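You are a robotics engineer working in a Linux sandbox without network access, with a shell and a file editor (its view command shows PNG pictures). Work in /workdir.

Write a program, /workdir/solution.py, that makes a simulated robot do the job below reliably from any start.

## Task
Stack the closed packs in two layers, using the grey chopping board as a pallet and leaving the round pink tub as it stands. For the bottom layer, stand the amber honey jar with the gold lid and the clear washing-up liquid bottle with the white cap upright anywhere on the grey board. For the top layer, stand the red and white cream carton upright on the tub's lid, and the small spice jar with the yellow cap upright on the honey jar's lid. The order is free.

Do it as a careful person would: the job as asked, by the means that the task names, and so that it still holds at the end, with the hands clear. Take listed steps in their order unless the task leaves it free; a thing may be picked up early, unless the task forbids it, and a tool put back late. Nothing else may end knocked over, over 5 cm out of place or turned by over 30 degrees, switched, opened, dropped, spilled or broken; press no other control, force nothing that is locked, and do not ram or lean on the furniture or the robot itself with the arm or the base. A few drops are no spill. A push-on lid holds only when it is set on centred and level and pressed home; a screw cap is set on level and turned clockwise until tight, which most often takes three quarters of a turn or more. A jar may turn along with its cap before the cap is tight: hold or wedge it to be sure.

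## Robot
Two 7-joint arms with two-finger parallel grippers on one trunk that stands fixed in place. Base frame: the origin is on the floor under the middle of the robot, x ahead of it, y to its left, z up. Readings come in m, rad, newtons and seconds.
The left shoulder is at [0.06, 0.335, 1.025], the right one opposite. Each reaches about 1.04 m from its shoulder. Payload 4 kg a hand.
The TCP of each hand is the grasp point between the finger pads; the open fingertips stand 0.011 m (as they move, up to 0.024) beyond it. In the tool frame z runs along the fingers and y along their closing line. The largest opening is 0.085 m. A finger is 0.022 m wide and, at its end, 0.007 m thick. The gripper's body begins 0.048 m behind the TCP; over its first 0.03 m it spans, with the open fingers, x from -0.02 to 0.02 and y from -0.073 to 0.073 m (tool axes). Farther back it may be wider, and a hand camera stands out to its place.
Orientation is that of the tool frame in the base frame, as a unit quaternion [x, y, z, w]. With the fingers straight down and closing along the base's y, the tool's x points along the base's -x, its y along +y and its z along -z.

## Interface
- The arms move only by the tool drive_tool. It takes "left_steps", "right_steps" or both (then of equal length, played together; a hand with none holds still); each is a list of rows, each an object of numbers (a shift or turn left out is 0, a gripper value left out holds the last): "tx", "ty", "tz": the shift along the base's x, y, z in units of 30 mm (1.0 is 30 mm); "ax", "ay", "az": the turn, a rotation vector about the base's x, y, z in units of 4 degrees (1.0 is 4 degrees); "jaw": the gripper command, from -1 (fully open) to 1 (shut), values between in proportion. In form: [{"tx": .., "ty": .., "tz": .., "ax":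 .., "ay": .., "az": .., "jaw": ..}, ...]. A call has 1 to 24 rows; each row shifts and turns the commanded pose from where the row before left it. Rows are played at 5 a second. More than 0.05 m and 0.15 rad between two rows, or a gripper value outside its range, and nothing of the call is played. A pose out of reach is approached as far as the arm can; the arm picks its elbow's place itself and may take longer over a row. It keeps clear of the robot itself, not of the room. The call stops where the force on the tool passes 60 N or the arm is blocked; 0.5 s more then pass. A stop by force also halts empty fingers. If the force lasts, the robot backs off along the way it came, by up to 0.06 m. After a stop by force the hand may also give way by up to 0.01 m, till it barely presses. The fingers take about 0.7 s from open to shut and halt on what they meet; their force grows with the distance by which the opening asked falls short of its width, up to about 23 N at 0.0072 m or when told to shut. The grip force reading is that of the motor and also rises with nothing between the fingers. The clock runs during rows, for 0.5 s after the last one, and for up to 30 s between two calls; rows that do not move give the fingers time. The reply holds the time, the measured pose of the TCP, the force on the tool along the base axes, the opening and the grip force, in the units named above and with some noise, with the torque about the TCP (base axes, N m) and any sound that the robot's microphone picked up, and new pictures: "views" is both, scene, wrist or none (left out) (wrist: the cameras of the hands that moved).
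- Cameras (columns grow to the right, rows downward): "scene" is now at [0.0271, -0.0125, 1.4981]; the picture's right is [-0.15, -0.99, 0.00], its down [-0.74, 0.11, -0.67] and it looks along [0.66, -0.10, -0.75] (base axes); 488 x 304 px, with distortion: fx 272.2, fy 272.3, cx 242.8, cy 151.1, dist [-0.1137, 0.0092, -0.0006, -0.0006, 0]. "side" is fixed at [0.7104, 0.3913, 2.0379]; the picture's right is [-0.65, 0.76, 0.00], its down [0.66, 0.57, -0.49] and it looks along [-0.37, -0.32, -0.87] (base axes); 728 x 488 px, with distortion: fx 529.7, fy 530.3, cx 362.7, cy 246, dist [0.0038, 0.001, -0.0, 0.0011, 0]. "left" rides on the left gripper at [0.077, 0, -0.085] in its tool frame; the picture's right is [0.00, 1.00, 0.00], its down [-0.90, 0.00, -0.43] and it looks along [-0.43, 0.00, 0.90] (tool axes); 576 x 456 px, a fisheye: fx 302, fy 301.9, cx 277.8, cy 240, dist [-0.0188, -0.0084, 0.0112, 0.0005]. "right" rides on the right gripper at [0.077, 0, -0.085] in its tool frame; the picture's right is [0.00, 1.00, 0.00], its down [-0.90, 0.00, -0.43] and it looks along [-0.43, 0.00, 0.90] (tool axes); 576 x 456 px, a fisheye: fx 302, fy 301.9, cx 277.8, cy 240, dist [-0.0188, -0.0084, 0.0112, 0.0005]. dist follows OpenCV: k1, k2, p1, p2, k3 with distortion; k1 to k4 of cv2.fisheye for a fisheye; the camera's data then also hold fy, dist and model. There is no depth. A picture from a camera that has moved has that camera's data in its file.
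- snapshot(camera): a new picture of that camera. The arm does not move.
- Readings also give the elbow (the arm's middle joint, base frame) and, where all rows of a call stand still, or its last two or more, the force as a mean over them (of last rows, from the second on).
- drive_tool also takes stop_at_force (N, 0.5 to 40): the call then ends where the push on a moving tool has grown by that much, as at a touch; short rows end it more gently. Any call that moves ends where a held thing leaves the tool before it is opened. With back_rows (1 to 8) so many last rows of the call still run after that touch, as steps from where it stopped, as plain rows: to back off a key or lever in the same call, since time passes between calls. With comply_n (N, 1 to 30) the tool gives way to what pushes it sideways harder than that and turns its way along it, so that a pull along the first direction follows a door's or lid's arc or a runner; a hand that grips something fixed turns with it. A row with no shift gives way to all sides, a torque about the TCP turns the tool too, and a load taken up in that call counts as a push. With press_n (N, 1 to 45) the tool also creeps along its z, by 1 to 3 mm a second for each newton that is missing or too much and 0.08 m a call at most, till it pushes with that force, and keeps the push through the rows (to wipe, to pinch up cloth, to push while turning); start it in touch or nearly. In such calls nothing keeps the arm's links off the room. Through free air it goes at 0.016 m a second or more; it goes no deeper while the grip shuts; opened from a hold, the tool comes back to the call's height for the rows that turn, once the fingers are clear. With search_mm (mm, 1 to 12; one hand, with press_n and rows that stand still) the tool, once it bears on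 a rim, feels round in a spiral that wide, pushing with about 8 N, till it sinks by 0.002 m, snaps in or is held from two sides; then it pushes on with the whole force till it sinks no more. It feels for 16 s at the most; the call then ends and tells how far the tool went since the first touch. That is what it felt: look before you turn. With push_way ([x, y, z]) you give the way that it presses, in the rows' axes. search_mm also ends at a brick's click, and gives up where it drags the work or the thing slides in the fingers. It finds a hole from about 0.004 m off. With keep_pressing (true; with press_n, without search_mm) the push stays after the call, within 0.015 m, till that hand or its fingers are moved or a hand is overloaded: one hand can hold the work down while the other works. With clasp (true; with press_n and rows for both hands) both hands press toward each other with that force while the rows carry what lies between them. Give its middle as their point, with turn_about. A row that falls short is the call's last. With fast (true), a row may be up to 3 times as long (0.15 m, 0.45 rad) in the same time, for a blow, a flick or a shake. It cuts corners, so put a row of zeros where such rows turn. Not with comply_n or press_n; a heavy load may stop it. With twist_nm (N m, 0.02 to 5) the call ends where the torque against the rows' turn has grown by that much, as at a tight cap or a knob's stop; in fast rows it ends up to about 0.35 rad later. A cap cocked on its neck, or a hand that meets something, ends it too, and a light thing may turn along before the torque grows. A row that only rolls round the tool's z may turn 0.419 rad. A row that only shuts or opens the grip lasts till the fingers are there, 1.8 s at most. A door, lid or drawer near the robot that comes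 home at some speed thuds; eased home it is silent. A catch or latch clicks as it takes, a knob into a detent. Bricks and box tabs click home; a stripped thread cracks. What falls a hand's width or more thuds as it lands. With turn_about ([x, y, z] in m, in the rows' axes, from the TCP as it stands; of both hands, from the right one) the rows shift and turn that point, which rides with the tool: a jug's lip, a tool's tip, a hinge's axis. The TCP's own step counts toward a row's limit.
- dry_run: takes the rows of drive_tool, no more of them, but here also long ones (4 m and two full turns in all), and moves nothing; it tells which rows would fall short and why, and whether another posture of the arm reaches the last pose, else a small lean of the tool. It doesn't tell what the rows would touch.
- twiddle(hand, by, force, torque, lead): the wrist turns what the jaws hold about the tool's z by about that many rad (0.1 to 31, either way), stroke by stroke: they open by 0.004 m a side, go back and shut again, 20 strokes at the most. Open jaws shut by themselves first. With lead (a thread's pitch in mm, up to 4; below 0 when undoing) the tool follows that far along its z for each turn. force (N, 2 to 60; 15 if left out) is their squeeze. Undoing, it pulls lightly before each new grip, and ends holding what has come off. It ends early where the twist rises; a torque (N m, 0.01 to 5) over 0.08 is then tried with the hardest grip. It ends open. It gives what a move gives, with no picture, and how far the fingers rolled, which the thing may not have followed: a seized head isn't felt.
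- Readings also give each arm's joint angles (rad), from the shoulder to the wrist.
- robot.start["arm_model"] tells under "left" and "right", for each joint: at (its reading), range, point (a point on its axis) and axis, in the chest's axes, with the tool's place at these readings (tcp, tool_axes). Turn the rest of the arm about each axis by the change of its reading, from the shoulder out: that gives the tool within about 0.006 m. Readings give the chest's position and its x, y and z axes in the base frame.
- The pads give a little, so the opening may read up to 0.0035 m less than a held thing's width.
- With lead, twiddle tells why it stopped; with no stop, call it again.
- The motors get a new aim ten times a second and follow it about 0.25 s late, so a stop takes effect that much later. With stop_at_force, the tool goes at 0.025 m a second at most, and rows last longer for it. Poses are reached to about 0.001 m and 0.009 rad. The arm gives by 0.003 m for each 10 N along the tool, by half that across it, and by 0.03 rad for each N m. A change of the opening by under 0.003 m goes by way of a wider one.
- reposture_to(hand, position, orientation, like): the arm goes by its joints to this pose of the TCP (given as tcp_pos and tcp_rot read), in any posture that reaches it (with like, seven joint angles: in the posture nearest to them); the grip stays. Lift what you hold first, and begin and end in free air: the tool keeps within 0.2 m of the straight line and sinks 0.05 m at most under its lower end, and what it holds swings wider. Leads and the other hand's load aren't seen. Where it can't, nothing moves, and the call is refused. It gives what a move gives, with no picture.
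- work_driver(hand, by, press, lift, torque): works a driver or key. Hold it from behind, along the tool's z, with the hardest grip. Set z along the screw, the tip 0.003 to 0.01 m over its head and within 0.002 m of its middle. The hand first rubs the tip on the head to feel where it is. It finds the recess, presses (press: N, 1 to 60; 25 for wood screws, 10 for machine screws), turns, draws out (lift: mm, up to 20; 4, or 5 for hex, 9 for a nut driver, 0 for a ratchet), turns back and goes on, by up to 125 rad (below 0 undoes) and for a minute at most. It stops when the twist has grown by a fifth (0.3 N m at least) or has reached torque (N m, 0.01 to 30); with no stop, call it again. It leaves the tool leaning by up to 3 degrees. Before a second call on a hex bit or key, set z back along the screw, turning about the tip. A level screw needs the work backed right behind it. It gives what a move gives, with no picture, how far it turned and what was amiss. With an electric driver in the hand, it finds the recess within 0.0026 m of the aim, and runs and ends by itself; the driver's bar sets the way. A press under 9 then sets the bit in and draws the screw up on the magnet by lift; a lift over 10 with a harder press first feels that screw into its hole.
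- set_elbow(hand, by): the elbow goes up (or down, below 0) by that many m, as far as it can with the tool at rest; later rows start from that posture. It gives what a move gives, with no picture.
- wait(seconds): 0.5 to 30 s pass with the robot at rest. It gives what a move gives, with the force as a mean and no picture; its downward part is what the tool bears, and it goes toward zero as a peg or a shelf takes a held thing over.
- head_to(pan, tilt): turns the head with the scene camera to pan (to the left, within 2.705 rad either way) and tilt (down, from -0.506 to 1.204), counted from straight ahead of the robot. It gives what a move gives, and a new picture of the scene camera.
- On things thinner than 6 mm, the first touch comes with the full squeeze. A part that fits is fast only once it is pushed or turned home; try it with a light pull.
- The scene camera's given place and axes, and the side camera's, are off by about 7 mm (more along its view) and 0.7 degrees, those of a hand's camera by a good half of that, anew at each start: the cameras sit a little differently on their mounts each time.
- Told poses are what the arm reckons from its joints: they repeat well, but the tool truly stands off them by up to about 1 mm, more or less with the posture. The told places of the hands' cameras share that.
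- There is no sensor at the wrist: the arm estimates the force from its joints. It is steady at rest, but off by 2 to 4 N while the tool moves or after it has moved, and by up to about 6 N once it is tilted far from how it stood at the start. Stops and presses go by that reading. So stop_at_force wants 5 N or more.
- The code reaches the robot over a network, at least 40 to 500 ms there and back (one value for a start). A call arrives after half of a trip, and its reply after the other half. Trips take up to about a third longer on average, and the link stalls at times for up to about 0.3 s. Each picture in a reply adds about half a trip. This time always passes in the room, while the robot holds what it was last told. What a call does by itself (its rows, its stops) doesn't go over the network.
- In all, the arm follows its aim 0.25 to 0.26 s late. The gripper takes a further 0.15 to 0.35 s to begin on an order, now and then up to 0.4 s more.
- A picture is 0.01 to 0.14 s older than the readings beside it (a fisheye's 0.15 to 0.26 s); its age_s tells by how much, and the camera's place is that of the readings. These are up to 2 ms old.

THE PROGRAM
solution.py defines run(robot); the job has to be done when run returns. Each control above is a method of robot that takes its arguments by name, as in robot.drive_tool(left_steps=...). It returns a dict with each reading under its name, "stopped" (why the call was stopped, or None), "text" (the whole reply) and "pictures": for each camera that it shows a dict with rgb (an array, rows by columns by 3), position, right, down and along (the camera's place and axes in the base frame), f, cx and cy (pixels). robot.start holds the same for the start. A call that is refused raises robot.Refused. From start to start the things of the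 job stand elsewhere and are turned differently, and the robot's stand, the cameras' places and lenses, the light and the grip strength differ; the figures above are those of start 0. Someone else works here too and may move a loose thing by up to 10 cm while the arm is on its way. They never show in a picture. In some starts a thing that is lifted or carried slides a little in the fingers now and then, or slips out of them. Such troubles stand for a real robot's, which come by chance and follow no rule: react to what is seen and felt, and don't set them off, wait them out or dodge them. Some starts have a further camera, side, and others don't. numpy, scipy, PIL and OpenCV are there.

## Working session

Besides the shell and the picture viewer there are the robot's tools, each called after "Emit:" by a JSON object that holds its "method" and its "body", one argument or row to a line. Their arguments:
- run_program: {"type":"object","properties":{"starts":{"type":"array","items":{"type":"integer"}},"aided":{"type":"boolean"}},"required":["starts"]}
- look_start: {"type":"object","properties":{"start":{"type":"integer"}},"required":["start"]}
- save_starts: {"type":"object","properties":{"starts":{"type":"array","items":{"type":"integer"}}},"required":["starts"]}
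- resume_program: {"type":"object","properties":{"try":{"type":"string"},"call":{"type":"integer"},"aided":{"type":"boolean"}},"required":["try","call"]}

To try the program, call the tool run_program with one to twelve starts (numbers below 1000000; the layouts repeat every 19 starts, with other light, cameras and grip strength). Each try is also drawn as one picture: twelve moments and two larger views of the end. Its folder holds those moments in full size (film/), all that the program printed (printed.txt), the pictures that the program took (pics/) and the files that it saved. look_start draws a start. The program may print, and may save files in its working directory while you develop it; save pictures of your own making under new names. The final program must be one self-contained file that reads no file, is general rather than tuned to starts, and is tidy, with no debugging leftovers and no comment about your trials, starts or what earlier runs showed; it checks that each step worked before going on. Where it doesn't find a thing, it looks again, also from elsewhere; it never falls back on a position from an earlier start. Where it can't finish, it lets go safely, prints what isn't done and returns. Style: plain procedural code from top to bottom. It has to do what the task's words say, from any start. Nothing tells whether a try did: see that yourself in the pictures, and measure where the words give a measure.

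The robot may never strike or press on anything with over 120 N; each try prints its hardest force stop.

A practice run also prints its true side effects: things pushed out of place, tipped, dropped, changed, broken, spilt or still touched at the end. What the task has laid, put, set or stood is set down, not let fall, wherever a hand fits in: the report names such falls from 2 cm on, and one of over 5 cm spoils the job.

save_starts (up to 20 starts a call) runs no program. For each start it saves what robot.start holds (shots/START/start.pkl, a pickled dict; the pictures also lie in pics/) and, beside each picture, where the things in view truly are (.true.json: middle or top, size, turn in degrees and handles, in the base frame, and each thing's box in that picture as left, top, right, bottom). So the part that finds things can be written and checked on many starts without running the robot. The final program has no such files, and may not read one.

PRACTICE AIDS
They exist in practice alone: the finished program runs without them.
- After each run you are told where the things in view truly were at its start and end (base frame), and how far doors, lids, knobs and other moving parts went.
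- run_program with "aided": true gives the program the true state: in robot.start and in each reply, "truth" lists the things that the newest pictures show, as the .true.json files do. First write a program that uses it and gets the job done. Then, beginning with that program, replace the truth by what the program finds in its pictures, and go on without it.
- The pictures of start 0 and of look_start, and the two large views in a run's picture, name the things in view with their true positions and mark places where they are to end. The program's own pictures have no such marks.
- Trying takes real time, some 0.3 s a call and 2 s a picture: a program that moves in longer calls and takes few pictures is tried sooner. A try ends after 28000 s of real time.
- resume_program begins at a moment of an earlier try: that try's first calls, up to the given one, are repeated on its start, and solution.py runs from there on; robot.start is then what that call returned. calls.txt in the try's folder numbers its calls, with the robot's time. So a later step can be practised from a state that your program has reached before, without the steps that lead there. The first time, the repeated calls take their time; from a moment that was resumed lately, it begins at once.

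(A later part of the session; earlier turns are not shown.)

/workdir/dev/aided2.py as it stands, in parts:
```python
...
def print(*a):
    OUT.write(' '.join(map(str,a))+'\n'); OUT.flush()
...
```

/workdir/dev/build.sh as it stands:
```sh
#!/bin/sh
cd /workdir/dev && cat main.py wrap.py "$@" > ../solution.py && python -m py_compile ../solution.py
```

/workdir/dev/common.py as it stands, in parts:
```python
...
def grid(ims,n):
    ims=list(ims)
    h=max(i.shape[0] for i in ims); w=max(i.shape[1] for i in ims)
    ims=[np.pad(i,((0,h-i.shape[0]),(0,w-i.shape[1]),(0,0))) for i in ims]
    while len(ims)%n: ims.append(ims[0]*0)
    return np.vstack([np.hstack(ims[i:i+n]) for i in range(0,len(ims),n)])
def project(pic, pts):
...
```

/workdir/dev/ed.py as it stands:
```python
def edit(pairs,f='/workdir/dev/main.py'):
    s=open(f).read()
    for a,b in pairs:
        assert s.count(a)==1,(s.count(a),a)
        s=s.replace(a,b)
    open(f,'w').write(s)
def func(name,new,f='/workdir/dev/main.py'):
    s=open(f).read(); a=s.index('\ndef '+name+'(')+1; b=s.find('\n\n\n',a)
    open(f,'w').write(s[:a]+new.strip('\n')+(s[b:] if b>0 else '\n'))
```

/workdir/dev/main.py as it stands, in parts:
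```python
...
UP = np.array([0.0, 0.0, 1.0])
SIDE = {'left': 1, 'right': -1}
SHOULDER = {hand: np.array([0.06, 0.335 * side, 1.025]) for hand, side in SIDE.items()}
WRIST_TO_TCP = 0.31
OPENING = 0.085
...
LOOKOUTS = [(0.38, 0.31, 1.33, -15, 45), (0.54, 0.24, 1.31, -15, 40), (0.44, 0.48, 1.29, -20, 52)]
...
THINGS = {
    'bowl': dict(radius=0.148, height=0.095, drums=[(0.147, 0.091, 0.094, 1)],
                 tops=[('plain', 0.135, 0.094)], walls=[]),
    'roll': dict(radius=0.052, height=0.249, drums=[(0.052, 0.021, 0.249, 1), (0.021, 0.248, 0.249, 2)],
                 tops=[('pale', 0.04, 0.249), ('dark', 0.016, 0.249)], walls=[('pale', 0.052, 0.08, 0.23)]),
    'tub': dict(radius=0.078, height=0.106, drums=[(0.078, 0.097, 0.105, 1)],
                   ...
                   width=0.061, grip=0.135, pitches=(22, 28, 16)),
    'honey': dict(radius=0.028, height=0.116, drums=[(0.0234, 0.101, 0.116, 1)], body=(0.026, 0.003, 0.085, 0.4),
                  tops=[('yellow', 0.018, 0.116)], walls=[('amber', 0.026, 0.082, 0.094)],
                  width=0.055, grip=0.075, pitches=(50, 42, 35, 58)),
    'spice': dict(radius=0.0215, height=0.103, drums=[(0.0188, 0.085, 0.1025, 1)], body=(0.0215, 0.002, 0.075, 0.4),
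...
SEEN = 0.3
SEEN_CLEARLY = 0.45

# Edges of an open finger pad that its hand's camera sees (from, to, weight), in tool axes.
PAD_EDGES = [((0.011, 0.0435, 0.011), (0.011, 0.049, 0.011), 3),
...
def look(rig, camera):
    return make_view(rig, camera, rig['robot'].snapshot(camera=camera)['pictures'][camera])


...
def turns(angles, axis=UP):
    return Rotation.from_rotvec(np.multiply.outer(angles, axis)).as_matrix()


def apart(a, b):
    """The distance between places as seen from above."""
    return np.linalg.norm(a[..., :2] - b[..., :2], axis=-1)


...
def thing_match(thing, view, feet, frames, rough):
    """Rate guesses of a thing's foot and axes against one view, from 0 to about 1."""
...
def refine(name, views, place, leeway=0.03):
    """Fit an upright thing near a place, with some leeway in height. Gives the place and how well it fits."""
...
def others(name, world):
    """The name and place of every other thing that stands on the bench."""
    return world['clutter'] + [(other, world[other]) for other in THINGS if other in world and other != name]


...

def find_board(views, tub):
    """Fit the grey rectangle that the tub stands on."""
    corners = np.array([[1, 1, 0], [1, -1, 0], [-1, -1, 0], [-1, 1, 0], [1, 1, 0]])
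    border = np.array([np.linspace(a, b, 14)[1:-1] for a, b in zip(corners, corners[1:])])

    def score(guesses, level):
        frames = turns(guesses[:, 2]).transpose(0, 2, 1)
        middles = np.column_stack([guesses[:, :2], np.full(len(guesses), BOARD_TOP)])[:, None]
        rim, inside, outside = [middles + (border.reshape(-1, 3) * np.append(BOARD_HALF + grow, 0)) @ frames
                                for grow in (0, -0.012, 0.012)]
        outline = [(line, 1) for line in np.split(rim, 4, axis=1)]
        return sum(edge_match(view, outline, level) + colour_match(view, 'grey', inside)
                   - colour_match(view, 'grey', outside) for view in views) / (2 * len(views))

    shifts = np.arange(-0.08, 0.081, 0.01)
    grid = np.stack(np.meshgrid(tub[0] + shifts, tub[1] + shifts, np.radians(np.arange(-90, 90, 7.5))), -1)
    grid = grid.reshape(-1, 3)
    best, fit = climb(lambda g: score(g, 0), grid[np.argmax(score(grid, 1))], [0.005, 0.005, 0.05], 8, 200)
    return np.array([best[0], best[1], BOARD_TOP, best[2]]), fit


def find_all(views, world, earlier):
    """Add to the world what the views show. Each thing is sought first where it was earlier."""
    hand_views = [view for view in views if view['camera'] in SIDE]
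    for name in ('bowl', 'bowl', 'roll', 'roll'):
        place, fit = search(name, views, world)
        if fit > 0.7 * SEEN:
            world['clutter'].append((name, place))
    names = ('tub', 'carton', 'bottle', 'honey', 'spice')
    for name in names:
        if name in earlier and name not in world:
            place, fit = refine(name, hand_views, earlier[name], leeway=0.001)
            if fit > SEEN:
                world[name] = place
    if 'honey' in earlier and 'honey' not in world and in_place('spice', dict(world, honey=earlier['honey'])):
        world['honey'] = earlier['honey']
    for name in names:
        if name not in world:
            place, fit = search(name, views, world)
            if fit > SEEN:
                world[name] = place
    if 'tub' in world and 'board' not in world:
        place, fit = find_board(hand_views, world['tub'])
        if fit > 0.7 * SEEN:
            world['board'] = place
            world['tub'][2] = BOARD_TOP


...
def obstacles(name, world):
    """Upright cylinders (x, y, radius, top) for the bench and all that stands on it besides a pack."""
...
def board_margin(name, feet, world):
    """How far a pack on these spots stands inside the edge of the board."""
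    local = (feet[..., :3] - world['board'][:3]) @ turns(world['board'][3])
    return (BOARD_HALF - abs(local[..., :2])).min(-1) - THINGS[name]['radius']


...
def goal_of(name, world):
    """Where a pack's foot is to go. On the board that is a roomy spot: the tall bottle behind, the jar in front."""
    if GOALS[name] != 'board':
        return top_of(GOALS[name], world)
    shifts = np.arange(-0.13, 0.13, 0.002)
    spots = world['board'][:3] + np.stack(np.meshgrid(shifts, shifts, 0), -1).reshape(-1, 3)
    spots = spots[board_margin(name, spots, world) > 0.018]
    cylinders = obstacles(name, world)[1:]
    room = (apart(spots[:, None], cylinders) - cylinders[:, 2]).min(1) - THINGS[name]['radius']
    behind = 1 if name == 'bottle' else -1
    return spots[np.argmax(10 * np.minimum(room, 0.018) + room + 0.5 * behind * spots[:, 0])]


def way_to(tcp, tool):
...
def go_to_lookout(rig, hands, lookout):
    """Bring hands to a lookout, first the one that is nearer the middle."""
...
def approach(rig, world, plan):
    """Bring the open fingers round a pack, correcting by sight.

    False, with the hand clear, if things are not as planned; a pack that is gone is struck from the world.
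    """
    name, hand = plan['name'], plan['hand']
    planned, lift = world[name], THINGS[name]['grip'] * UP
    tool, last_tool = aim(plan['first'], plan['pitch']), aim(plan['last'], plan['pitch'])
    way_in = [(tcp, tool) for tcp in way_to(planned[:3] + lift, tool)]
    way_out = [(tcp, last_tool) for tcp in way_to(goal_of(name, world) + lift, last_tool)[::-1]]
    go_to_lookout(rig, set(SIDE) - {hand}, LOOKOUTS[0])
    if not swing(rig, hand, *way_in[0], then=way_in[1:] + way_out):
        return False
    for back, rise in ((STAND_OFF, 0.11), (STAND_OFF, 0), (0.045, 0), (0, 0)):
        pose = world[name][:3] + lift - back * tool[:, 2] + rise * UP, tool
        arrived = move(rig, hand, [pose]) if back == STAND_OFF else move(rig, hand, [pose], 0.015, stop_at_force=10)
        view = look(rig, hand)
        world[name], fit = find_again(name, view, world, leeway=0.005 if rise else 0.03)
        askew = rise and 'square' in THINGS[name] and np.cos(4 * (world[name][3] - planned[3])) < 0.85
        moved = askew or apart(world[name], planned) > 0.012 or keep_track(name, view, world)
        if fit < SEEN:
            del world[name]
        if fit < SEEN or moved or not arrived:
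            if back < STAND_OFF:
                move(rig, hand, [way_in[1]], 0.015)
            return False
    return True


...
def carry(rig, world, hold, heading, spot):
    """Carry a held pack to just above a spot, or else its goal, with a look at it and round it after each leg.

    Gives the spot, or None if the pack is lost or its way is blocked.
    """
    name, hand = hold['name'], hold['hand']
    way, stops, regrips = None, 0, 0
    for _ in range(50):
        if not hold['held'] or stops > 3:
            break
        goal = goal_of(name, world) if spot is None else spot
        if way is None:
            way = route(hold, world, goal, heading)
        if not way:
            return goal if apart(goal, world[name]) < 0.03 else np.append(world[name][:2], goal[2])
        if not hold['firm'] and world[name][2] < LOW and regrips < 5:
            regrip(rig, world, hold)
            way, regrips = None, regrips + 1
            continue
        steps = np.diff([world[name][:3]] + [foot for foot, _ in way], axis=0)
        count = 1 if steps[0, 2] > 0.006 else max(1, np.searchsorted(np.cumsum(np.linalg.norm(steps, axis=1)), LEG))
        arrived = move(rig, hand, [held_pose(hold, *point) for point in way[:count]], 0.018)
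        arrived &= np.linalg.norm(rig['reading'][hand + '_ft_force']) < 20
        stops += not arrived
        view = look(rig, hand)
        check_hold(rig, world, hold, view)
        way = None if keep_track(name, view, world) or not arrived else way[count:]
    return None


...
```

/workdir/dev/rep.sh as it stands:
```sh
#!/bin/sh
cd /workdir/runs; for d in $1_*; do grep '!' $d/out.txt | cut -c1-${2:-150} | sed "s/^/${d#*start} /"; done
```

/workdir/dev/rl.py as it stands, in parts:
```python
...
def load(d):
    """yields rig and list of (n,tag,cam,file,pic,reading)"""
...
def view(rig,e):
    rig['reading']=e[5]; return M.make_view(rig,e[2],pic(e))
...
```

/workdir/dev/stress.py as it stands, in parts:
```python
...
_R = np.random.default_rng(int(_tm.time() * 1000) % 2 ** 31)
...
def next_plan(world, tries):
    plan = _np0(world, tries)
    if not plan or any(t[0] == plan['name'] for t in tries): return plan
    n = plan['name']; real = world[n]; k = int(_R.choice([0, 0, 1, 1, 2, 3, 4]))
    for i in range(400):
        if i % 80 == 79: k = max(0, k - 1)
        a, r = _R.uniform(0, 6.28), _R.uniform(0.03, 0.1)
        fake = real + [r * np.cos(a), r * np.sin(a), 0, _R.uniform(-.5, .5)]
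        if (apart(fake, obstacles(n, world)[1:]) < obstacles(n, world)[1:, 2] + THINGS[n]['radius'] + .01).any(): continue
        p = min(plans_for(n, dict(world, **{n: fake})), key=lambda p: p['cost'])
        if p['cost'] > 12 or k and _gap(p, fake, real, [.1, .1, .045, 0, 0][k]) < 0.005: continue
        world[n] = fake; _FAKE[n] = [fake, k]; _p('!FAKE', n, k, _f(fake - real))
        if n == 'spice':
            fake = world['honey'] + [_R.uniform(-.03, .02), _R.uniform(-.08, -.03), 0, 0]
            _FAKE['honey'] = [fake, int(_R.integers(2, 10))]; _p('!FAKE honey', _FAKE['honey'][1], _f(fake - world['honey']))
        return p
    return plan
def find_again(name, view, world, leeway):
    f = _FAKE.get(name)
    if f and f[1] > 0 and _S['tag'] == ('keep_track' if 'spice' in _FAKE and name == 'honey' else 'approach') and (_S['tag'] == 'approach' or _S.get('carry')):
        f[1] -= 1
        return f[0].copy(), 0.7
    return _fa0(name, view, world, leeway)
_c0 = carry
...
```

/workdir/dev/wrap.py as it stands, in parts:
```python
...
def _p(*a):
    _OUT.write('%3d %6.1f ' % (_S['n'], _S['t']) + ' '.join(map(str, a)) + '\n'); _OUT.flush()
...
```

View /tmp/a.png

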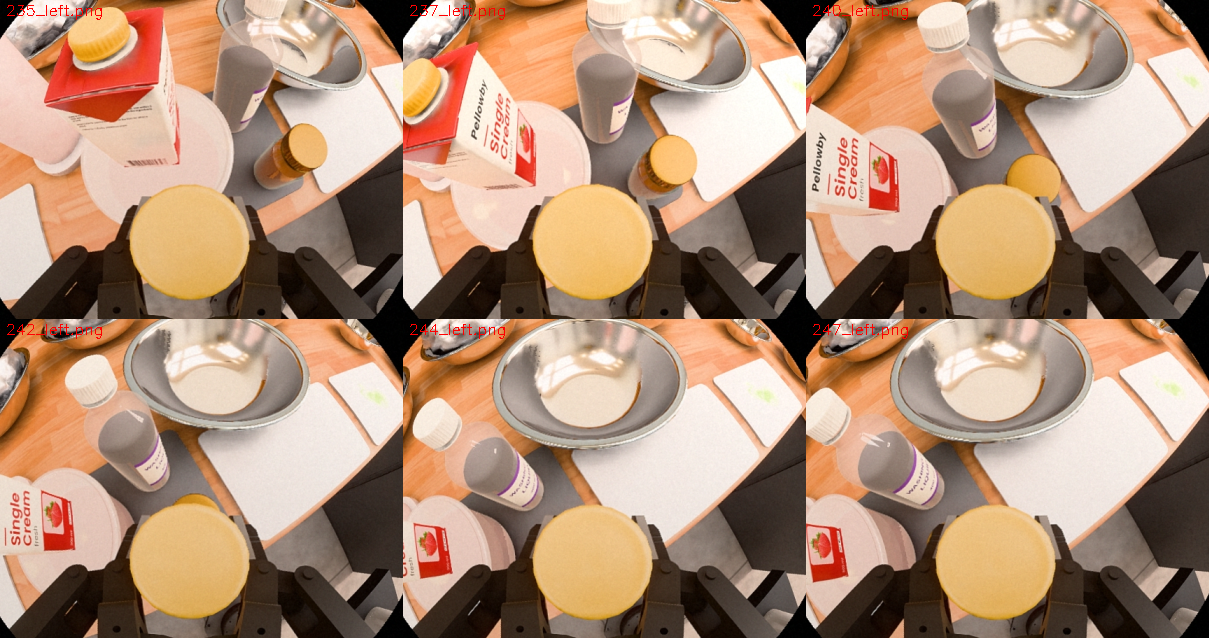

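```bash
cd /workdir/dev && export OMP_NUM_THREADS=1 OPENBLAS_NUM_THREADS=1; cat > t22.py <<'E'
import rl,numpy as np,main as M,cv2,os
from common import grid
ims=[]
def draw(v,name,pl,sc=4,half=62):
    rec=[]; oe=M.edge_match
    M.edge_match=lambda vv,o,l:(rec.extend(o),oe(vv,o,l))[1]
    M.thing_match(M.THINGS[name],v,np.array([pl[:3]]),M.turns(np.array(pl[3:])),False); M.edge_match=oe
    c=M.project(v,np.array(pl[:3])+[0,0,.09]).astype(int)-half
    im=cv2.resize(v['rgb'][c[1]:c[1]+2*half,c[0]:c[0]+2*half,::-1],None,fx=sc,fy=sc,interpolation=cv2.INTER_CUBIC)
    raw=im.copy()
    for l,w in rec: cv2.polylines(im,[((M.project(v,l[0])-c+.5)*sc-.5).round().astype(np.int32)],False,(255,0,0),1)
    return [raw,im]
for run,ns,pl in (('010_start41',[203],[.613,-.021,.908,0]),('009_start45',[160],[.566,-.021,.908,0])):
  rig,P=rl.load(run)
  for e in P:
    if e[0] in ns:
        v=rl.view(rig,e); q,fit=M.refine('honey',[v],np.array(pl),0.001)
        s=np.arange(-.008,.0081,.001); g=np.stack(np.meshgrid(s,s,0,indexing='ij'),-1).reshape(-1,3)+pl[:3]
        for rough in (False,True):
            sc=M.thing_match(M.THINGS['honey'],v,g,M.turns(np.zeros(len(g))),rough).reshape(17,17)
            print((sc[5:13]*100).round().astype(int))
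        ims+=draw(v,'honey',pl,3)+draw(v,'honey',q,3)[1:]
cv2.imwrite('/tmp/a.png',grid(ims,3))
E
python t22.py
```

```text
[[14 14 17 19 19 18 19 20 24 25 23 20 15 12 12 12 12]
 [17 17 22 24 22 20 22 28 34 34 30 21 15 14 14 14 13]
 [19 19 24 28 27 26 27 41 53 46 38 25 19 17 15 14 15]
 [19 22 32 32 27 25 26 40 51 45 36 23 17 16 15 11 13]
 [15 21 37 45 34 28 31 42 49 40 31 21 16 17 13 10 10]
 [14 19 33 39 30 27 28 29 33 30 25 21 16 15 11 10  9]
 [15 19 22 26 27 25 21 20 23 21 20 18 17 13  8  9  8]
 [15 17 18 20 23 21 17 18 18 17 17 15 14 12  9  7  6]]
[[20 23 26 31 35 36 35 34 33 31 28 25 22 20 18 17 16]
 [21 24 31 36 39 38 38 38 36 33 29 25 21 20 18 18 16]
 [24 28 34 41 41 41 40 40 38 35 31 26 22 19 17 16 16]
 [27 31 38 44 43 42 42 41 39 37 33 27 22 19 16 14 14]
 [26 32 39 45 45 43 43 42 40 37 33 27 22 19 15 13 12]
 [25 30 38 45 45 44 43 42 40 36 31 26 22 18 14 11 10]
 [24 29 32 39 43 42 41 40 38 33 29 24 22 17 13 11  9]
 [23 27 30 33 38 39 39 37 33 29 26 24 20 16 12 10  8]]
[[14 15 15 19 19 18 19 18 21 21 22 21 18 15 12 13 13]
 [15 16 19 23 23 22 23 25 28 29 27 25 20 18 17 16 15]
 [17 20 22 25 27 27 30 36 41 41 34 26 23 23 21 18 16]
 [19 21 27 32 30 28 30 41 50 45 38 28 22 22 21 18 18]
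 [17 19 30 44 41 32 29 40 52 41 33 24 18 19 18 15 15]
 [16 19 28 47 43 32 30 38 43 34 24 18 15 16 14 13 13]
 [16 18 24 34 32 28 27 29 27 22 19 15 12 11 10 11 12]
 [17 18 20 25 27 26 24 24 21 16 15 14 14 11  8  8 10]]
[[18 22 25 30 35 35 34 33 33 32 31 29 25 21 17 15 14]
 [20 24 30 37 40 40 40 38 37 35 33 30 27 24 19 17 15]
 [22 28 34 42 43 44 44 42 40 38 35 31 28 24 21 18 16]
 [25 30 39 45 47 47 46 45 43 40 36 31 27 23 21 18 17]
 [27 31 41 48 49 48 47 46 44 40 35 30 25 22 21 17 16]
 [25 33 40 48 49 48 47 46 43 39 33 27 23 21 19 16 14]
 [24 30 36 45 47 46 45 43 41 36 30 24 21 19 16 14 12]
 [24 29 32 40 43 43 42 40 37 32 26 22 20 17 14 12 10]]
```

View /tmp/a.png

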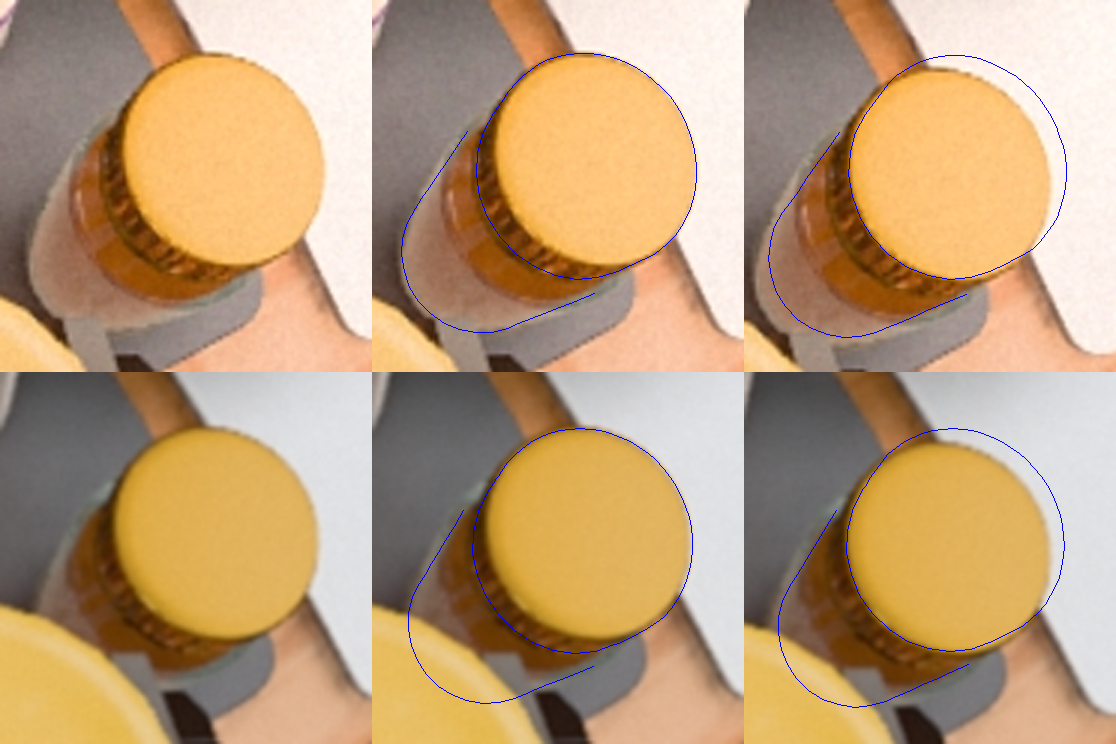

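```bash
cd /workdir/dev && export OMP_NUM_THREADS=1 OPENBLAS_NUM_THREADS=1; cat > t23.py <<'E'
import rl,numpy as np,main as M,re,sys,collections
T={35:((.59,-.347),(.618,-.022)),36:((.567,-.368),(.567,-.023)),37:((.595,-.42),(.614,-.076)),38:((.49,-.374),(.517,-.019)),39:((.665,-.32),(.614,.028)),40:((.568,-.308),(.614,-.025)),41:((.599,-.319),(.616,-.022)),42:((.508,-.341),(.516,-.021)),43:((.587,-.223),(.613,.029)),44:((.541,-.277),(.565,.026)),45:((.547,-.382),(.566,-.021)),46:((.522,-.359),(.566,-.02))}
base=dict(M.THINGS['honey'])
V={'old':{}, 'rim1':dict(drums=base['drums']+[(.0232,.115,.116,1)]), 'rim.5':dict(drums=base['drums']+[(.0232,.115,.116,.5)]), 'ring':dict(tops=[('yellow',.0205,.116)])}
R=collections.defaultdict(list)
for s in T:
    rig,P=rl.load(f'009_start{s}'); txt=open(f'../runs/009_start{s}/out.txt').read()
    n=dict((b,int(a)) for a,b in re.findall(r'(\d+) +[\d.]+ next_plan {name=(\w+)',txt))
    k=0; sv=[]
    for e in P:
        if e[1]=='survey' and e[2]!='scene' and (e[0]<=n['bottle'] or n['spice']-3<e[0]<=n['spice']):
            sv.append(rl.view(rig,e))
            if len(sv)<2: continue
            vs,sv=sv,[]; j=int(e[0]>n['bottle']); key='survey%d'%j; t=T[s][j]; lee=[.03,.001][j]
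        elif e[1]=='approach' and n['honey']<e[0]<n['spice']: key='app%d'%k; k+=1; t=T[s][0]; lee=.005 if k==1 else .03; vs=[rl.view(rig,e)]
        elif e[1]=='carry' and e[0]>n['spice']:
            t=T[s][1]; d=M.apart(np.array(e[5]['left_tcp_pos']),np.array(t)); lee=.001
            if d>.2: continue
            key='carry%.2f'%(d//.04*.04); vs=[rl.view(rig,e)]
        else: continue
        for name,ch in V.items():
            M.THINGS['honey']=dict(base,**ch); q,f=M.refine('honey',vs,np.array([*t,.908,0]),lee)
            R[key,name].append((1000*M.apart(q,np.array(t)),1000*(q[2]-.908),f))
for (key,name),r in sorted(R.items()):
    r=np.array(r); print(key,name.ljust(6),len(r),'err %.1f max %.1f | z %.1f sd %.1f | fit %.2f min %.2f max %.2f'%(r[:,0].mean(),r[:,0].max(),r[:,1].mean(),r[:,1].std(),r[:,2].mean(),r[:,2].min(),r[:,2].max()))
E
python t23.py
```

```text
app0 old    12 err 0.6 max 1.4 | z 0.0 sd 0.1 | fit 0.68 min 0.63 max 0.74
app0 rim.5  12 err 0.6 max 1.4 | z -0.0 sd 0.1 | fit 0.72 min 0.67 max 0.76
app0 rim1   12 err 0.6 max 1.4 | z -0.0 sd 0.0 | fit 0.74 min 0.68 max 0.78
app0 ring   12 err 0.6 max 1.4 | z -0.0 sd 0.1 | fit 0.68 min 0.63 max 0.74
app1 old    12 err 1.2 max 2.5 | z 0.5 sd 1.6 | fit 0.66 min 0.56 max 0.75
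app1 rim.5  12 err 0.8 max 1.9 | z 0.4 sd 0.8 | fit 0.67 min 0.61 max 0.73
app1 rim1   12 err 0.7 max 1.8 | z 0.0 sd 0.6 | fit 0.68 min 0.63 max 0.73
app1 ring   12 err 1.2 max 2.5 | z 0.5 sd 1.6 | fit 0.66 min 0.56 max 0.75
app2 old    12 err 0.8 max 2.1 | z 1.0 sd 0.3 | fit 0.87 min 0.71 max 0.96
app2 rim.5  12 err 0.9 max 2.1 | z 1.2 sd 0.3 | fit 0.85 min 0.71 max 0.93
app2 rim1   12 err 0.9 max 2.1 | z 1.3 sd 0.3 | fit 0.84 min 0.71 max 0.93
app2 ring   12 err 0.8 max 2.1 | z 1.0 sd 0.3 | fit 0.87 min 0.71 max 0.96
app3 old    12 err 0.6 max 2.6 | z 0.5 sd 0.3 | fit 0.89 min 0.82 max 0.95
app3 rim.5  12 err 0.6 max 2.6 | z 0.6 sd 0.2 | fit 0.85 min 0.79 max 0.91
app3 rim1   12 err 0.6 max 2.7 | z 0.8 sd 0.3 | fit 0.84 min 0.78 max 0.90
app3 ring   12 err 0.6 max 2.6 | z 0.5 sd 0.3 | fit 0.89 min 0.82 max 0.95
carry0.00 old    18 err 15.0 max 32.6 | z 0.0 sd 0.0 | fit 0.24 min 0.14 max 0.31
carry0.00 rim.5  18 err 16.3 max 32.6 | z 0.0 sd 0.0 | fit 0.23 min 0.14 max 0.30
carry0.00 rim1   18 err 16.6 max 30.5 | z -0.0 sd 0.0 | fit 0.23 min 0.14 max 0.30
carry0.00 ring   18 err 15.1 max 32.6 | z -0.0 sd 0.0 | fit 0.24 min 0.14 max 0.31
carry0.04 old    17 err 3.3 max 17.4 | z 0.0 sd 0.0 | fit 0.37 min 0.18 max 0.55
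carry0.04 rim.5  17 err 2.8 max 17.3 | z 0.0 sd 0.0 | fit 0.40 min 0.18 max 0.62
carry0.04 rim1   17 err 2.7 max 17.1 | z -0.0 sd 0.0 | fit 0.41 min 0.18 max 0.67
carry0.04 ring   17 err 2.3 max 17.4 | z -0.0 sd 0.0 | fit 0.39 min 0.25 max 0.55
carry0.08 old    10 err 2.5 max 5.0 | z 0.0 sd 0.0 | fit 0.47 min 0.25 max 0.56
carry0.08 rim.5  10 err 1.1 max 1.8 | z -0.0 sd 0.0 | fit 0.54 min 0.30 max 0.63
carry0.08 rim1   10 err 1.2 max 1.6 | z -0.0 sd 0.0 | fit 0.59 min 0.33 max 0.68
carry0.08 ring   10 err 1.3 max 2.9 | z 0.0 sd 0.0 | fit 0.49 min 0.25 max 0.56
carry0.12 old    10 err 1.8 max 5.9 | z 0.0 sd 0.0 | fit 0.54 min 0.45 max 0.58
carry0.12 rim.5  10 err 1.1 max 2.5 | z -0.0 sd 0.0 | fit 0.61 min 0.52 max 0.66
carry0.12 rim1   10 err 1.2 max 2.6 | z -0.0 sd 0.0 | fit 0.66 min 0.56 max 0.71
carry0.12 ring   10 err 1.3 max 3.2 | z 0.0 sd 0.0 | fit 0.54 min 0.46 max 0.58
carry0.16 old    12 err 1.9 max 3.9 | z 0.0 sd 0.0 | fit 0.51 min 0.46 max 0.58
carry0.16 rim.5  12 err 1.6 max 3.0 | z -0.0 sd 0.0 | fit 0.57 min 0.49 max 0.64
carry0.16 rim1   12 err 1.6 max 3.1 | z -0.0 sd 0.0 | fit 0.61 min 0.52 max 0.69
carry0.16 ring   12 err 1.9 max 3.9 | z 0.0 sd 0.0 | fit 0.51 min 0.46 max 0.58
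survey0 old    12 err 1.9 max 3.3 | z -1.9 sd 1.8 | fit 0.47 min 0.38 max 0.55
survey0 rim.5  12 err 1.8 max 3.1 | z -1.5 sd 2.0 | fit 0.50 min 0.40 max 0.57
survey0 rim1   12 err 1.7 max 3.1 | z -1.3 sd 2.1 | fit 0.51 min 0.41 max 0.59
survey0 ring   12 err 1.8 max 3.5 | z -2.0 sd 1.9 | fit 0.46 min 0.38 max 0.54
survey1 old    11 err 1.7 max 3.1 | z -0.0 sd 0.0 | fit 0.55 min 0.48 max 0.60
survey1 rim.5  11 err 1.7 max 2.8 | z -0.0 sd 0.0 | fit 0.58 min 0.51 max 0.63
survey1 rim1   11 err 1.7 max 2.7 | z -0.0 sd 0.0 | fit 0.60 min 0.53 max 0.67
survey1 ring   11 err 1.8 max 2.8 | z -0.0 sd 0.0 | fit 0.53 min 0.46 max 0.59
```

```bash
cd /workdir/dev && export OMP_NUM_THREADS=1 OPENBLAS_NUM_THREADS=1; python - <<'E'
from ed import edit,func
edit([("""    'honey': dict(radius=0.028, height=0.116, drums=[(0.0234, 0.101, 0.116, 1)], body=(0.026, 0.003, 0.085, 0.4),
                  tops=[('yellow', 0.018, 0.116)], walls=[('amber', 0.026, 0.082, 0.094)],
""","""    'honey': dict(radius=0.028, height=0.116, drums=[(0.0234, 0.101, 0.116, 1), (0.0232, 0.115, 0.116, 1)],
                  body=(0.026, 0.003, 0.085, 0.4), tops=[('yellow', 0.019, 0.116)],
                  walls=[('amber', 0.026, 0.082, 0.094)],
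"""),
("SIDE = {'left': 1, 'right': -1}\n","SIDE = {'left': 1, 'right': -1}\nOTHER = {'left': 'right', 'right': 'left'}\n"),
("SEEN_CLEARLY = 0.45\n","SEEN_CLEARLY = 0.45\nMOVED = 0.012\n"),
("go_to_lookout(rig, set(SIDE) - {hand}, LOOKOUTS[0])","go_to_lookout(rig, [OTHER[hand]], LOOKOUTS[0])"),
("apart(world[name], planned) > 0.012 or keep_track(name, view, world)","apart(world[name], planned) > MOVED or keep_track(name, [view], world)"),
("""        way = None if keep_track(name, view, world) or not arrived else way[count:]
""","""        moved = keep_track(name, [view, look(rig, OTHER[hand])], world)
        way = None if moved or not arrived else way[count:]
"""),
])
func('keep_track','''
def keep_track(name, views, world):
    """Update the things round a pack from the first, near view; further views only tell of moves. True if any moved."""
    moved = False
    for other, known in others(name, dict(world, clutter=[])):
        if apart(known, world[name]) > 0.3:
            continue
        for view in views:
            place, fit = find_again(other, view, world, leeway=0.001)
            if fit > SEEN_CLEARLY and (view is views[0] or apart(place, known) > MOVED):
                moved |= apart(place, known) > MOVED
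                world[other] = place
                break
    return moved
''')
edit([("""        f[1] -= 1
        return f[0].copy(), 0.7""","""        f[1] -= 1
        if f[1] == 0: _p('!FAKE ENDS', name)
        return f[0].copy(), 0.7""")],'stress.py')
E
(python t21.py 1 0,3 009_start3 008_start3 > /tmp/o1 &  python t21.py 1 0,3 009_start4 > /tmp/o2; wait); cat /tmp/o1 /tmp/o2 | sed 's/tub.*hon/hon/' | paste - - ; ./build.sh stress.py
```

```text
009_start35 0 hon 0.60/0.10 spi 0.47/0.00	009_start35 3 hon 0.62/0.00 spi 0.50/0.00
009_start36 0 hon 0.49/0.07 spi 0.60/0.16	009_start36 3 hon 0.56/0.00 spi 0.58/0.00
009_start37 0 hon 0.43/0.09 spi 0.62/0.15	009_start37 3 hon 0.59/0.12 spi 0.60/0.00
009_start38 0 hon 0.42/0.09 spi 0.53/0.15	009_start38 3 hon 0.65/0.09 spi 0.51/0.10
009_start39 0 hon 0.53/0.13 spi 0.61/0.00	009_start39 3 hon 0.63/0.12 spi 0.63/0.00
008_start30 0 hon 0.51/0.09 spi 0.63/0.12	008_start30 3 hon 0.69/0.09 spi 0.62/0.00
008_start32 0 hon 0.50/0.00 spi 0.55/0.11	008_start32 3 hon 0.65/0.09 spi 0.55/0.14
008_start33 0 hon 0.55/0.00 spi 0.57/0.00	008_start33 3 hon 0.61/0.00 spi 0.64/0.00
008_start34 0 hon 0.47/0.07 spi 0.50/0.12	008_start34 3 hon 0.67/0.13 spi 0.52/0.00
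009_start40 0 hon 0.53/0.08 spi 0.52/0.12	009_start40 3 hon 0.58/0.06 spi 0.56/0.00
009_start41 0 hon 0.53/0.00 spi 0.56/0.09	009_start41 3 hon 0.63/0.03 spi 0.57/0.00
009_start42 0 hon 0.53/0.09 spi 0.61/0.15	009_start42 3 hon 0.66/0.09 spi 0.62/0.00
009_start43 0 hon 0.55/0.07 spi 0.58/0.00	009_start43 3 hon 0.67/0.10 spi 0.58/0.00
009_start44 0 hon 0.52/0.06 spi 0.56/0.00	009_start44 3 hon 0.59/0.10 spi 0.56/0.00
009_start45 0 hon 0.45/0.00 spi 0.53/0.19	009_start45 3 hon 0.64/0.09 spi 0.63/0.00
009_start46 0 hon 0.52/0.00 spi 0.55/0.13	009_start46 3 hon 0.59/0.08 spi 0.52/0.00
```

```bash
cd /workdir/dev && python - <<'E'
from ed import edit,func
edit([("""    spots = spots[board_margin(name, spots, world) > 0.018]
    cylinders = obstacles(name, world)[1:]
    room = (apart(spots[:, None], cylinders) - cylinders[:, 2]).min(1) - THINGS[name]['radius']
    behind = 1 if name == 'bottle' else -1
    return spots[np.argmax(10 * np.minimum(room, 0.018) + room + 0.5 * behind * spots[:, 0])]
""","""    cylinders = obstacles(name, world)[1:]
    room = (apart(spots[:, None], cylinders) - cylinders[:, 2]).min(1) - THINGS[name]['radius']
    margin = np.minimum(room, board_margin(name, spots, world))
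    behind = 1 if name == 'bottle' else -1
    return spots[np.argmax(10 * np.minimum(margin, 0.018) + room + 0.5 * behind * spots[:, 0])]
"""),
("find_board(hand_views, world['tub'])","find_board(hand_views, earlier.get('board', world['tub']))"),
('''def find_board(views, tub):
    """Fit the grey rectangle that the tub stands on."""''','''def find_board(views, near):
    """Fit the grey rectangle of the board round a place on it."""'''),
("np.meshgrid(tub[0] + shifts, tub[1] + shifts,","np.meshgrid(near[0] + shifts, near[1] + shifts,")])
edit([("int(_R.integers(2, 10))","int(_R.integers(4, 8))"),("[_R.uniform(-.03, .02), _R.uniform(-.08, -.03), 0, 0]","[_R.uniform(-.03, .02), _R.uniform(-.05, -.015), 0, 0]")],'stress.py')
E
./build.sh stress.py
```

```text
(no output)
```

Emit:
{"method": "run_program", "body": {
  "starts": [40,41,43,44,45,46]
}}

```text
start 40: the program ran to its end; ended at 446 s after 254 calls; force stops 0; side effects: none; picture: runs/011_start40/film.png
truly, at the start (base frame, m): bottle of washing-up liquid middle [0.847, 0.029, 1.006], turned -22.0 degrees; jar of honey middle [0.568, -0.308, 0.964], turned -97.0 degrees; single cream carton middle [0.604, -0.191, 0.974], turned -68.0 degrees; lid middle [0.67, 0.12, 1.009], turned -90.0 degrees; spice jar middle [0.574, 0.238, 0.95], turned -99.0 degrees; lid middle [0.604, -0.191, 1.039], turned -68.0 degrees; lid middle [0.574, 0.238, 0.994], turned -99.0 degrees; lid middle [0.568, -0.308, 1.017], turned -97.0 degrees; tub of beetroot dip middle [0.67, 0.12, 0.959], turned -90.0 degrees; second board on the long bench middle [0.637, -0.25, 0.904], turned -90.0 degrees
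truly, at the end (base frame, m): bottle of washing-up liquid middle [0.72, -0.004, 1.014], turned -23.0 degrees; jar of honey middle [0.613, -0.026, 0.964], turned -75.0 degrees; single cream carton middle [0.67, 0.12, 1.08], turned -53.0 degrees; lid middle [0.67, 0.12, 1.009], turned -90.0 degrees; spice jar middle [0.613, -0.027, 1.074], turned -121.0 degrees; lid middle [0.67, 0.12, 1.145], turned -53.0 degrees; lid middle [0.613, -0.027, 1.119], turned -121.0 degrees
All four packs stand in place.

start 41: the program ran to its end; ended at 508 s after 251 calls; force stops 0; side effects: none; picture: runs/011_start41/film.png
truly, at the start (base frame, m): bottle of washing-up liquid middle [0.82, 0.049, 1.006], turned -25.0 degrees; jar of honey middle [0.599, -0.319, 0.964], turned -115.0 degrees; single cream carton middle [0.58, -0.225, 0.974], turned -88.0 degrees; lid middle [0.67, 0.12, 1.009], turned -90.0 degrees; spice jar middle [0.618, 0.262, 0.95], turned 142.0 degrees; lid middle [0.58, -0.225, 1.039], turned -88.0 degrees; lid middle [0.599, -0.319, 1.017], turned -115.0 degrees; lid middle [0.618, 0.262, 0.994], turned 142.0 degrees; tub of beetroot dip middle [0.67, 0.12, 0.959], turned -90.0 degrees; grey chopping board middle [0.67, 0.065, 0.904], turned -90.0 degrees; second board on the long bench middle [0.637, -0.25, 0.904], turned -90.0 degrees
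truly, at the end (base frame, m): bottle of washing-up liquid middle [0.716, -0.002, 1.014], turned -32.0 degrees; grey chopping board top [0.67, 0.065, 0.908], turned -90.0 degrees; jar of honey middle [0.614, -0.021, 0.964], turned -84.0 degrees; single cream carton middle [0.668, 0.119, 1.08], turned -21.0 degrees; lid middle [0.67, 0.12, 1.009], turned -90.0 degrees; spice jar middle [0.61, -0.023, 1.074], turned 131.0 degrees; lid middle [0.668, 0.119, 1.145], turned -21.0 degrees; lid middle [0.61, -0.023, 1.119], turned 131.0 degrees
All four packs stand in place.

start 43: the program ran to its end; ended at 364 s after 240 calls; force stops 0; side effects: none; picture: runs/011_start43/film.png
truly, at the start (base frame, m): bottle of washing-up liquid middle [0.891, 0.079, 1.006], turned -140.0 degrees; grey chopping board top [0.67, 0.115, 0.908], turned -90.0 degrees; jar of honey middle [0.587, -0.223, 0.964], turned -154.0 degrees; single cream carton middle [0.588, -0.121, 0.974], turned -99.0 degrees; lid middle [0.67, 0.17, 1.009], turned -90.0 degrees; spice jar middle [0.6, 0.342, 0.95], turned 75.0 degrees; lid middle [0.588, -0.121, 1.039], turned -99.0 degrees; lid middle [0.587, -0.223, 1.017], turned -154.0 degrees; lid middle [0.6, 0.342, 0.994], turned 75.0 degrees; second board on the long bench middle [0.637, -0.2, 0.904], turned -90.0 degrees; tub of beetroot dip middle [0.67, 0.17, 0.959], turned -90.0 degrees
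truly, at the end (base frame, m): bottle of washing-up liquid middle [0.717, 0.047, 1.014], turned -147.0 degrees; grey chopping board top [0.67, 0.115, 0.908], turned -90.0 degrees; jar of honey middle [0.616, 0.028, 0.964], turned -132.0 degrees; single cream carton middle [0.67, 0.171, 1.08], turned -51.0 degrees; lid middle [0.67, 0.17, 1.009], turned -90.0 degrees; spice jar middle [0.615, 0.028, 1.074], turned 46.0 degrees; lid middle [0.67, 0.171, 1.145], turned -51.0 degrees; lid middle [0.615, 0.028, 1.119], turned 46.0 degrees
All four packs stand in place.

start 44: the program ran to its end; ended at 629 s after 365 calls; force stops 0; side effects: none; picture: runs/011_start44/film.png
truly, at the start (base frame, m): bottle of washing-up liquid middle [0.784, 0.073, 1.006], turned 164.0 degrees; grey chopping board top [0.62, 0.115, 0.908], turned -90.0 degrees; jar of honey middle [0.541, -0.277, 0.964], turned 64.0 degrees; single cream carton middle [0.561, -0.085, 0.974], turned 106.0 degrees; lid middle [0.62, 0.17, 1.009], turned -90.0 degrees; spice jar middle [0.501, 0.386, 0.95], turned 5.0 degrees; lid middle [0.561, -0.085, 1.039], turned 106.0 degrees; lid middle [0.541, -0.277, 1.017], turned 64.0 degrees; lid middle [0.501, 0.386, 0.994], turned 5.0 degrees; tub of beetroot dip middle [0.62, 0.17, 0.959], turned -90.0 degrees; second board on the long bench middle [0.587, -0.2, 0.904], turned -90.0 degrees; grey chopping board middle [0.62, 0.115, 0.904], turned -90.0 degrees
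truly, at the end (base frame, m): bottle of washing-up liquid middle [0.669, 0.047, 1.014], turned 159.0 degrees; grey chopping board top [0.62, 0.115, 0.908], turned -90.0 degrees; jar of honey middle [0.566, 0.025, 0.964], turned 92.0 degrees; single cream carton middle [0.621, 0.17, 1.08], turned 126.0 degrees; lid middle [0.62, 0.17, 1.009], turned -90.0 degrees; spice jar middle [0.567, 0.025, 1.074], turned -1.0 degrees; lid middle [0.621, 0.17, 1.145], turned 126.0 degrees; lid middle [0.567, 0.025, 1.119], turned -1.0 degrees; lid middle [0.669, 0.047, 1.115], turned 159.0 degrees
All four packs stand in place.

start 45: the program ran to its end; ended at 375 s after 266 calls; force stops 0; side effects: none; picture: runs/011_start45/film.png
truly, at the start (base frame, m): bottle of washing-up liquid middle [0.772, 0.073, 1.006], turned -137.0 degrees; jar of honey middle [0.547, -0.382, 0.964], turned -9.0 degrees; single cream carton middle [0.569, -0.221, 0.974], turned 176.0 degrees; lid middle [0.62, 0.12, 1.009], turned -90.0 degrees; spice jar middle [0.521, 0.274, 0.95], turned -3.0 degrees; lid middle [0.569, -0.221, 1.039], turned 176.0 degrees; lid middle [0.521, 0.274, 0.994], turned -3.0 degrees; lid middle [0.547, -0.382, 1.017], turned -9.0 degrees; tub of beetroot dip middle [0.62, 0.12, 0.959], turned -90.0 degrees; second board on the long bench middle [0.587, -0.25, 0.904], turned -90.0 degrees; grey chopping board middle [0.62, 0.065, 0.904], turned -90.0 degrees; lid middle [0.772, 0.073, 1.107], turned -137.0 degrees
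truly, at the end (base frame, m): bottle of washing-up liquid middle [0.669, -0.003, 1.014], turned -144.0 degrees; jar of honey middle [0.565, -0.022, 0.964], turned 21.0 degrees; single cream carton middle [0.62, 0.12, 1.08], turned -146.0 degrees; lid middle [0.62, 0.12, 1.009], turned -90.0 degrees; spice jar middle [0.565, -0.023, 1.074], turned -31.0 degrees; lid middle [0.62, 0.12, 1.145], turned -146.0 degrees; lid middle [0.565, -0.023, 1.119], turned -31.0 degrees
All four packs stand in place.

start 46: the program ran to its end; ended at 407 s after 230 calls; force stops 0; side effects: none; picture: runs/011_start46/film.png
truly, at the start (base frame, m): bottle of washing-up liquid middle [0.773, 0.075, 1.006], turned -120.0 degrees; jar of honey middle [0.522, -0.359, 0.964], turned -151.0 degrees; single cream carton middle [0.561, -0.191, 0.974], turned -7.0 degrees; lid middle [0.62, 0.12, 1.009], turned -90.0 degrees; spice jar middle [0.554, 0.317, 0.95], turned 142.0 degrees; lid middle [0.561, -0.191, 1.039], turned -7.0 degrees; lid middle [0.522, -0.359, 1.017], turned -151.0 degrees; lid middle [0.554, 0.317, 0.994], turned 142.0 degrees; second board on the long bench middle [0.587, -0.25, 0.904], turned -90.0 degrees; far board on the long bench middle [0.6, 0.53, 0.904], turned -90.0 degrees
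truly, at the end (base frame, m): bottle of washing-up liquid middle [0.666, -0.002, 1.014], turned -121.0 degrees; grey chopping board top [0.62, 0.065, 0.908], turned -90.0 degrees; jar of honey middle [0.567, -0.02, 0.964], turned -115.0 degrees; single cream carton middle [0.621, 0.12, 1.08], turned 38.0 degrees; lid middle [0.62, 0.12, 1.009], turned -90.0 degrees; spice jar middle [0.566, -0.022, 1.074], turned 109.0 degrees; lid middle [0.621, 0.12, 1.145], turned 38.0 degrees; lid middle [0.566, -0.022, 1.119], turned 109.0 degrees
All four packs stand in place.
```

```bash
cd /workdir; dev/rep.sh 011 300 | grep -v -E "REFUSED reposture|approach !FAIL|FAKE (bottle|carton|spice)|ENDS (bottle|carton|spice)" | sed -E 's/\{clutter.*(honey=[^]]*\]).*/\1/' | cut -c1-90; echo; sed -n '/FAKE spice/,$p' runs/011_start44/out.txt | grep -E "check_hold|carry|set_down|MOVED|ENDS|stop" | cut -c1-60 | head -24; for s in 40 43 45; do grep -A14 "grasp {name=honey" runs/011_start$s/out.txt | grep find_held | awk '{printf "%s ",$NF}'; echo;  grep -A14 "grasp {name=honey" runs/009_start$s/out.txt | grep find_held | awk '{printf "%s ",$NF}'; echo; done
```

```text
40  30   72.5 grasp !FAIL{name=bottle hand=left held=False seen=True firm=True heading=-20
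40  30   72.5 carry !FAIL
40 135  259.2 !FAKE honey 4 [-54 -72 0 469]
40 145  277.3 !FAKE ENDS honey
40 147  280.2 grasp !FAIL{name=honey hand=right held=False seen=True firm=True heading=-5.
40 147  280.2 carry !FAIL
40 200  358.6 !FAKE honey 4 [5 -28 0 0]
40 229  404.0 !FAKE ENDS honey
40 232  407.7 keep_track !MOVED honey=[613 -29 908 0]
41  84  199.9 check_hold carton [586 -176 909 -1301] rel [22 0 -122] pitch 26.7 !LOOSE w 0
41  91  212.4 regrip !REGRIP carton [587 -197 908 -1301] True
41 131  284.5 !FAKE honey 3 [-67 30 0 282]
41 139  302.8 !FAKE ENDS honey
41 192  392.5 !FAKE honey 7 [2 -16 0 0]
41 230  462.1 !FAKE ENDS honey
41 233  467.1 keep_track !MOVED honey=[611 -23 908 523]
43 122  201.8 !FAKE honey 1 [-91 17 0 47]
43 126  209.4 !FAKE ENDS honey
43 172  268.0 !FAKE honey 5 [16 -27 0 0]
43 212  323.5 !FAKE ENDS honey
43 215  326.6 keep_track !MOVED honey=[616 27 908 0]
44  76  157.7 grasp !FAIL{name=carton hand=left held=False seen=True firm=True heading=-64
44  76  157.7 carry !FAIL
44 129  246.3 !FAKE honey 0 [27 35 0 -90]
44 183  321.9 !FAKE honey 7 [-8 -50 0 0]
44 230  396.5 !FAKE ENDS honey
44 243  418.1 set_down !FAIL
44 246  426.7 set_down !FAIL
44 258  442.3 keep_track !MOVED honey=[566 25 908 0]
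45 119  184.0 !FAKE honey 2 [-31 -3 0 130]
45 125  194.0 !FAKE ENDS honey
45 146  221.2 check_hold honey [549 -345 908 -28] rel [3 -1 -92] pitch 49.0 !LOOSE w 0.055
45 153  228.7 regrip !REGRIP honey [550 -344 908 -36] True
45 161  235.5 check_hold honey [554 -256 908 117] rel [1 0 -94] pitch 49.7 !LOOSE w 0.0542
45 168  243.4 regrip !REGRIP honey [554 -255 908 123] True
45 196  279.4 !FAKE honey 5 [-14 -17 0 0]
45 238  334.8 !FAKE ENDS honey
45 241  337.8 keep_track !MOVED honey=[565 -23 908 551]
46 118  231.3 !FAKE honey 0 [50 -41 0 90]
46 172  310.8 !FAKE honey 6 [-21 -16 0 0]
46 213  371.2 !FAKE ENDS honey
46 216  375.2 keep_track !MOVED honey=[566 -21 908 558]

202  366.1 check_hold spice [502 387 925 -58] rel [1 0 -63] 
205  369.3 check_hold spice [518 345 924 -118] rel [1 0 -63]
208  372.5 check_hold spice [532 304 924 -173] rel [1 0 -63]
211  375.9 check_hold spice [535 261 924 -219] rel [1 0 -63]
214  379.0 check_hold spice [537 247 925 -225] rel [1 0 -63]
217  383.0 check_hold spice [537 246 1030 -245] rel [1 0 -63
220  386.3 check_hold spice [540 203 1030 -289] rel [1 0 -63
223  389.7 check_hold spice [544 161 1030 -322] rel [1 0 -63
226  393.1 check_hold spice [547 118 1030 -389] rel [1 0 -63
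229  396.5 check_hold spice [550 74 1030 -431] rel [1 0 -63]
230  396.5 !FAKE ENDS honey
232  400.2 check_hold spice [553 46 1040 -475] rel [1 0 -63]
235  403.9 check_hold spice [556 2 1040 -515] rel [1 0 -63] 
238  407.5 check_hold spice [559 -26 1040 -556] rel [1 0 -63
239  407.5 carry [558 -26 1024]
243  418.1 check_hold spice [559 -26 1007 -555] rel [1 0 -63
243  418.1 set_down !FAIL
246  426.7 check_hold spice [558 -26 1007 -550] rel [1 0 -63
246  426.7 set_down !FAIL
248  428.9 check_hold spice [558 -26 1040 -552] rel [1 0 -63
251  433.5 check_hold spice [554 17 1040 -497] rel [1 0 -63]
254  438.0 check_hold spice [552 45 1030 -462] rel [1 0 -63]
257  442.3 check_hold spice [549 89 1030 -428] rel [1 0 -63]
258  442.3 keep_track !MOVED {clutter=0 tub=[621 169 908 0] 
0.84 0.85 0.85 0.86 0.83 0.78 0.83 
0.88 0.89 0.86 0.85 0.85 0.85 0.82 0.86 0.91 0.91 
0.91 0.91 0.91 0.87 0.88 0.89 0.92 
0.93 0.94 0.94 0.88 0.87 0.90 0.88 
0.85 0.88 0.84 0.85 0.82 0.87 0.85 0.83 0.83 0.83 0.83 0.85 0.89 
0.82 0.89 0.86 0.86 0.86 0.86 0.84 
```

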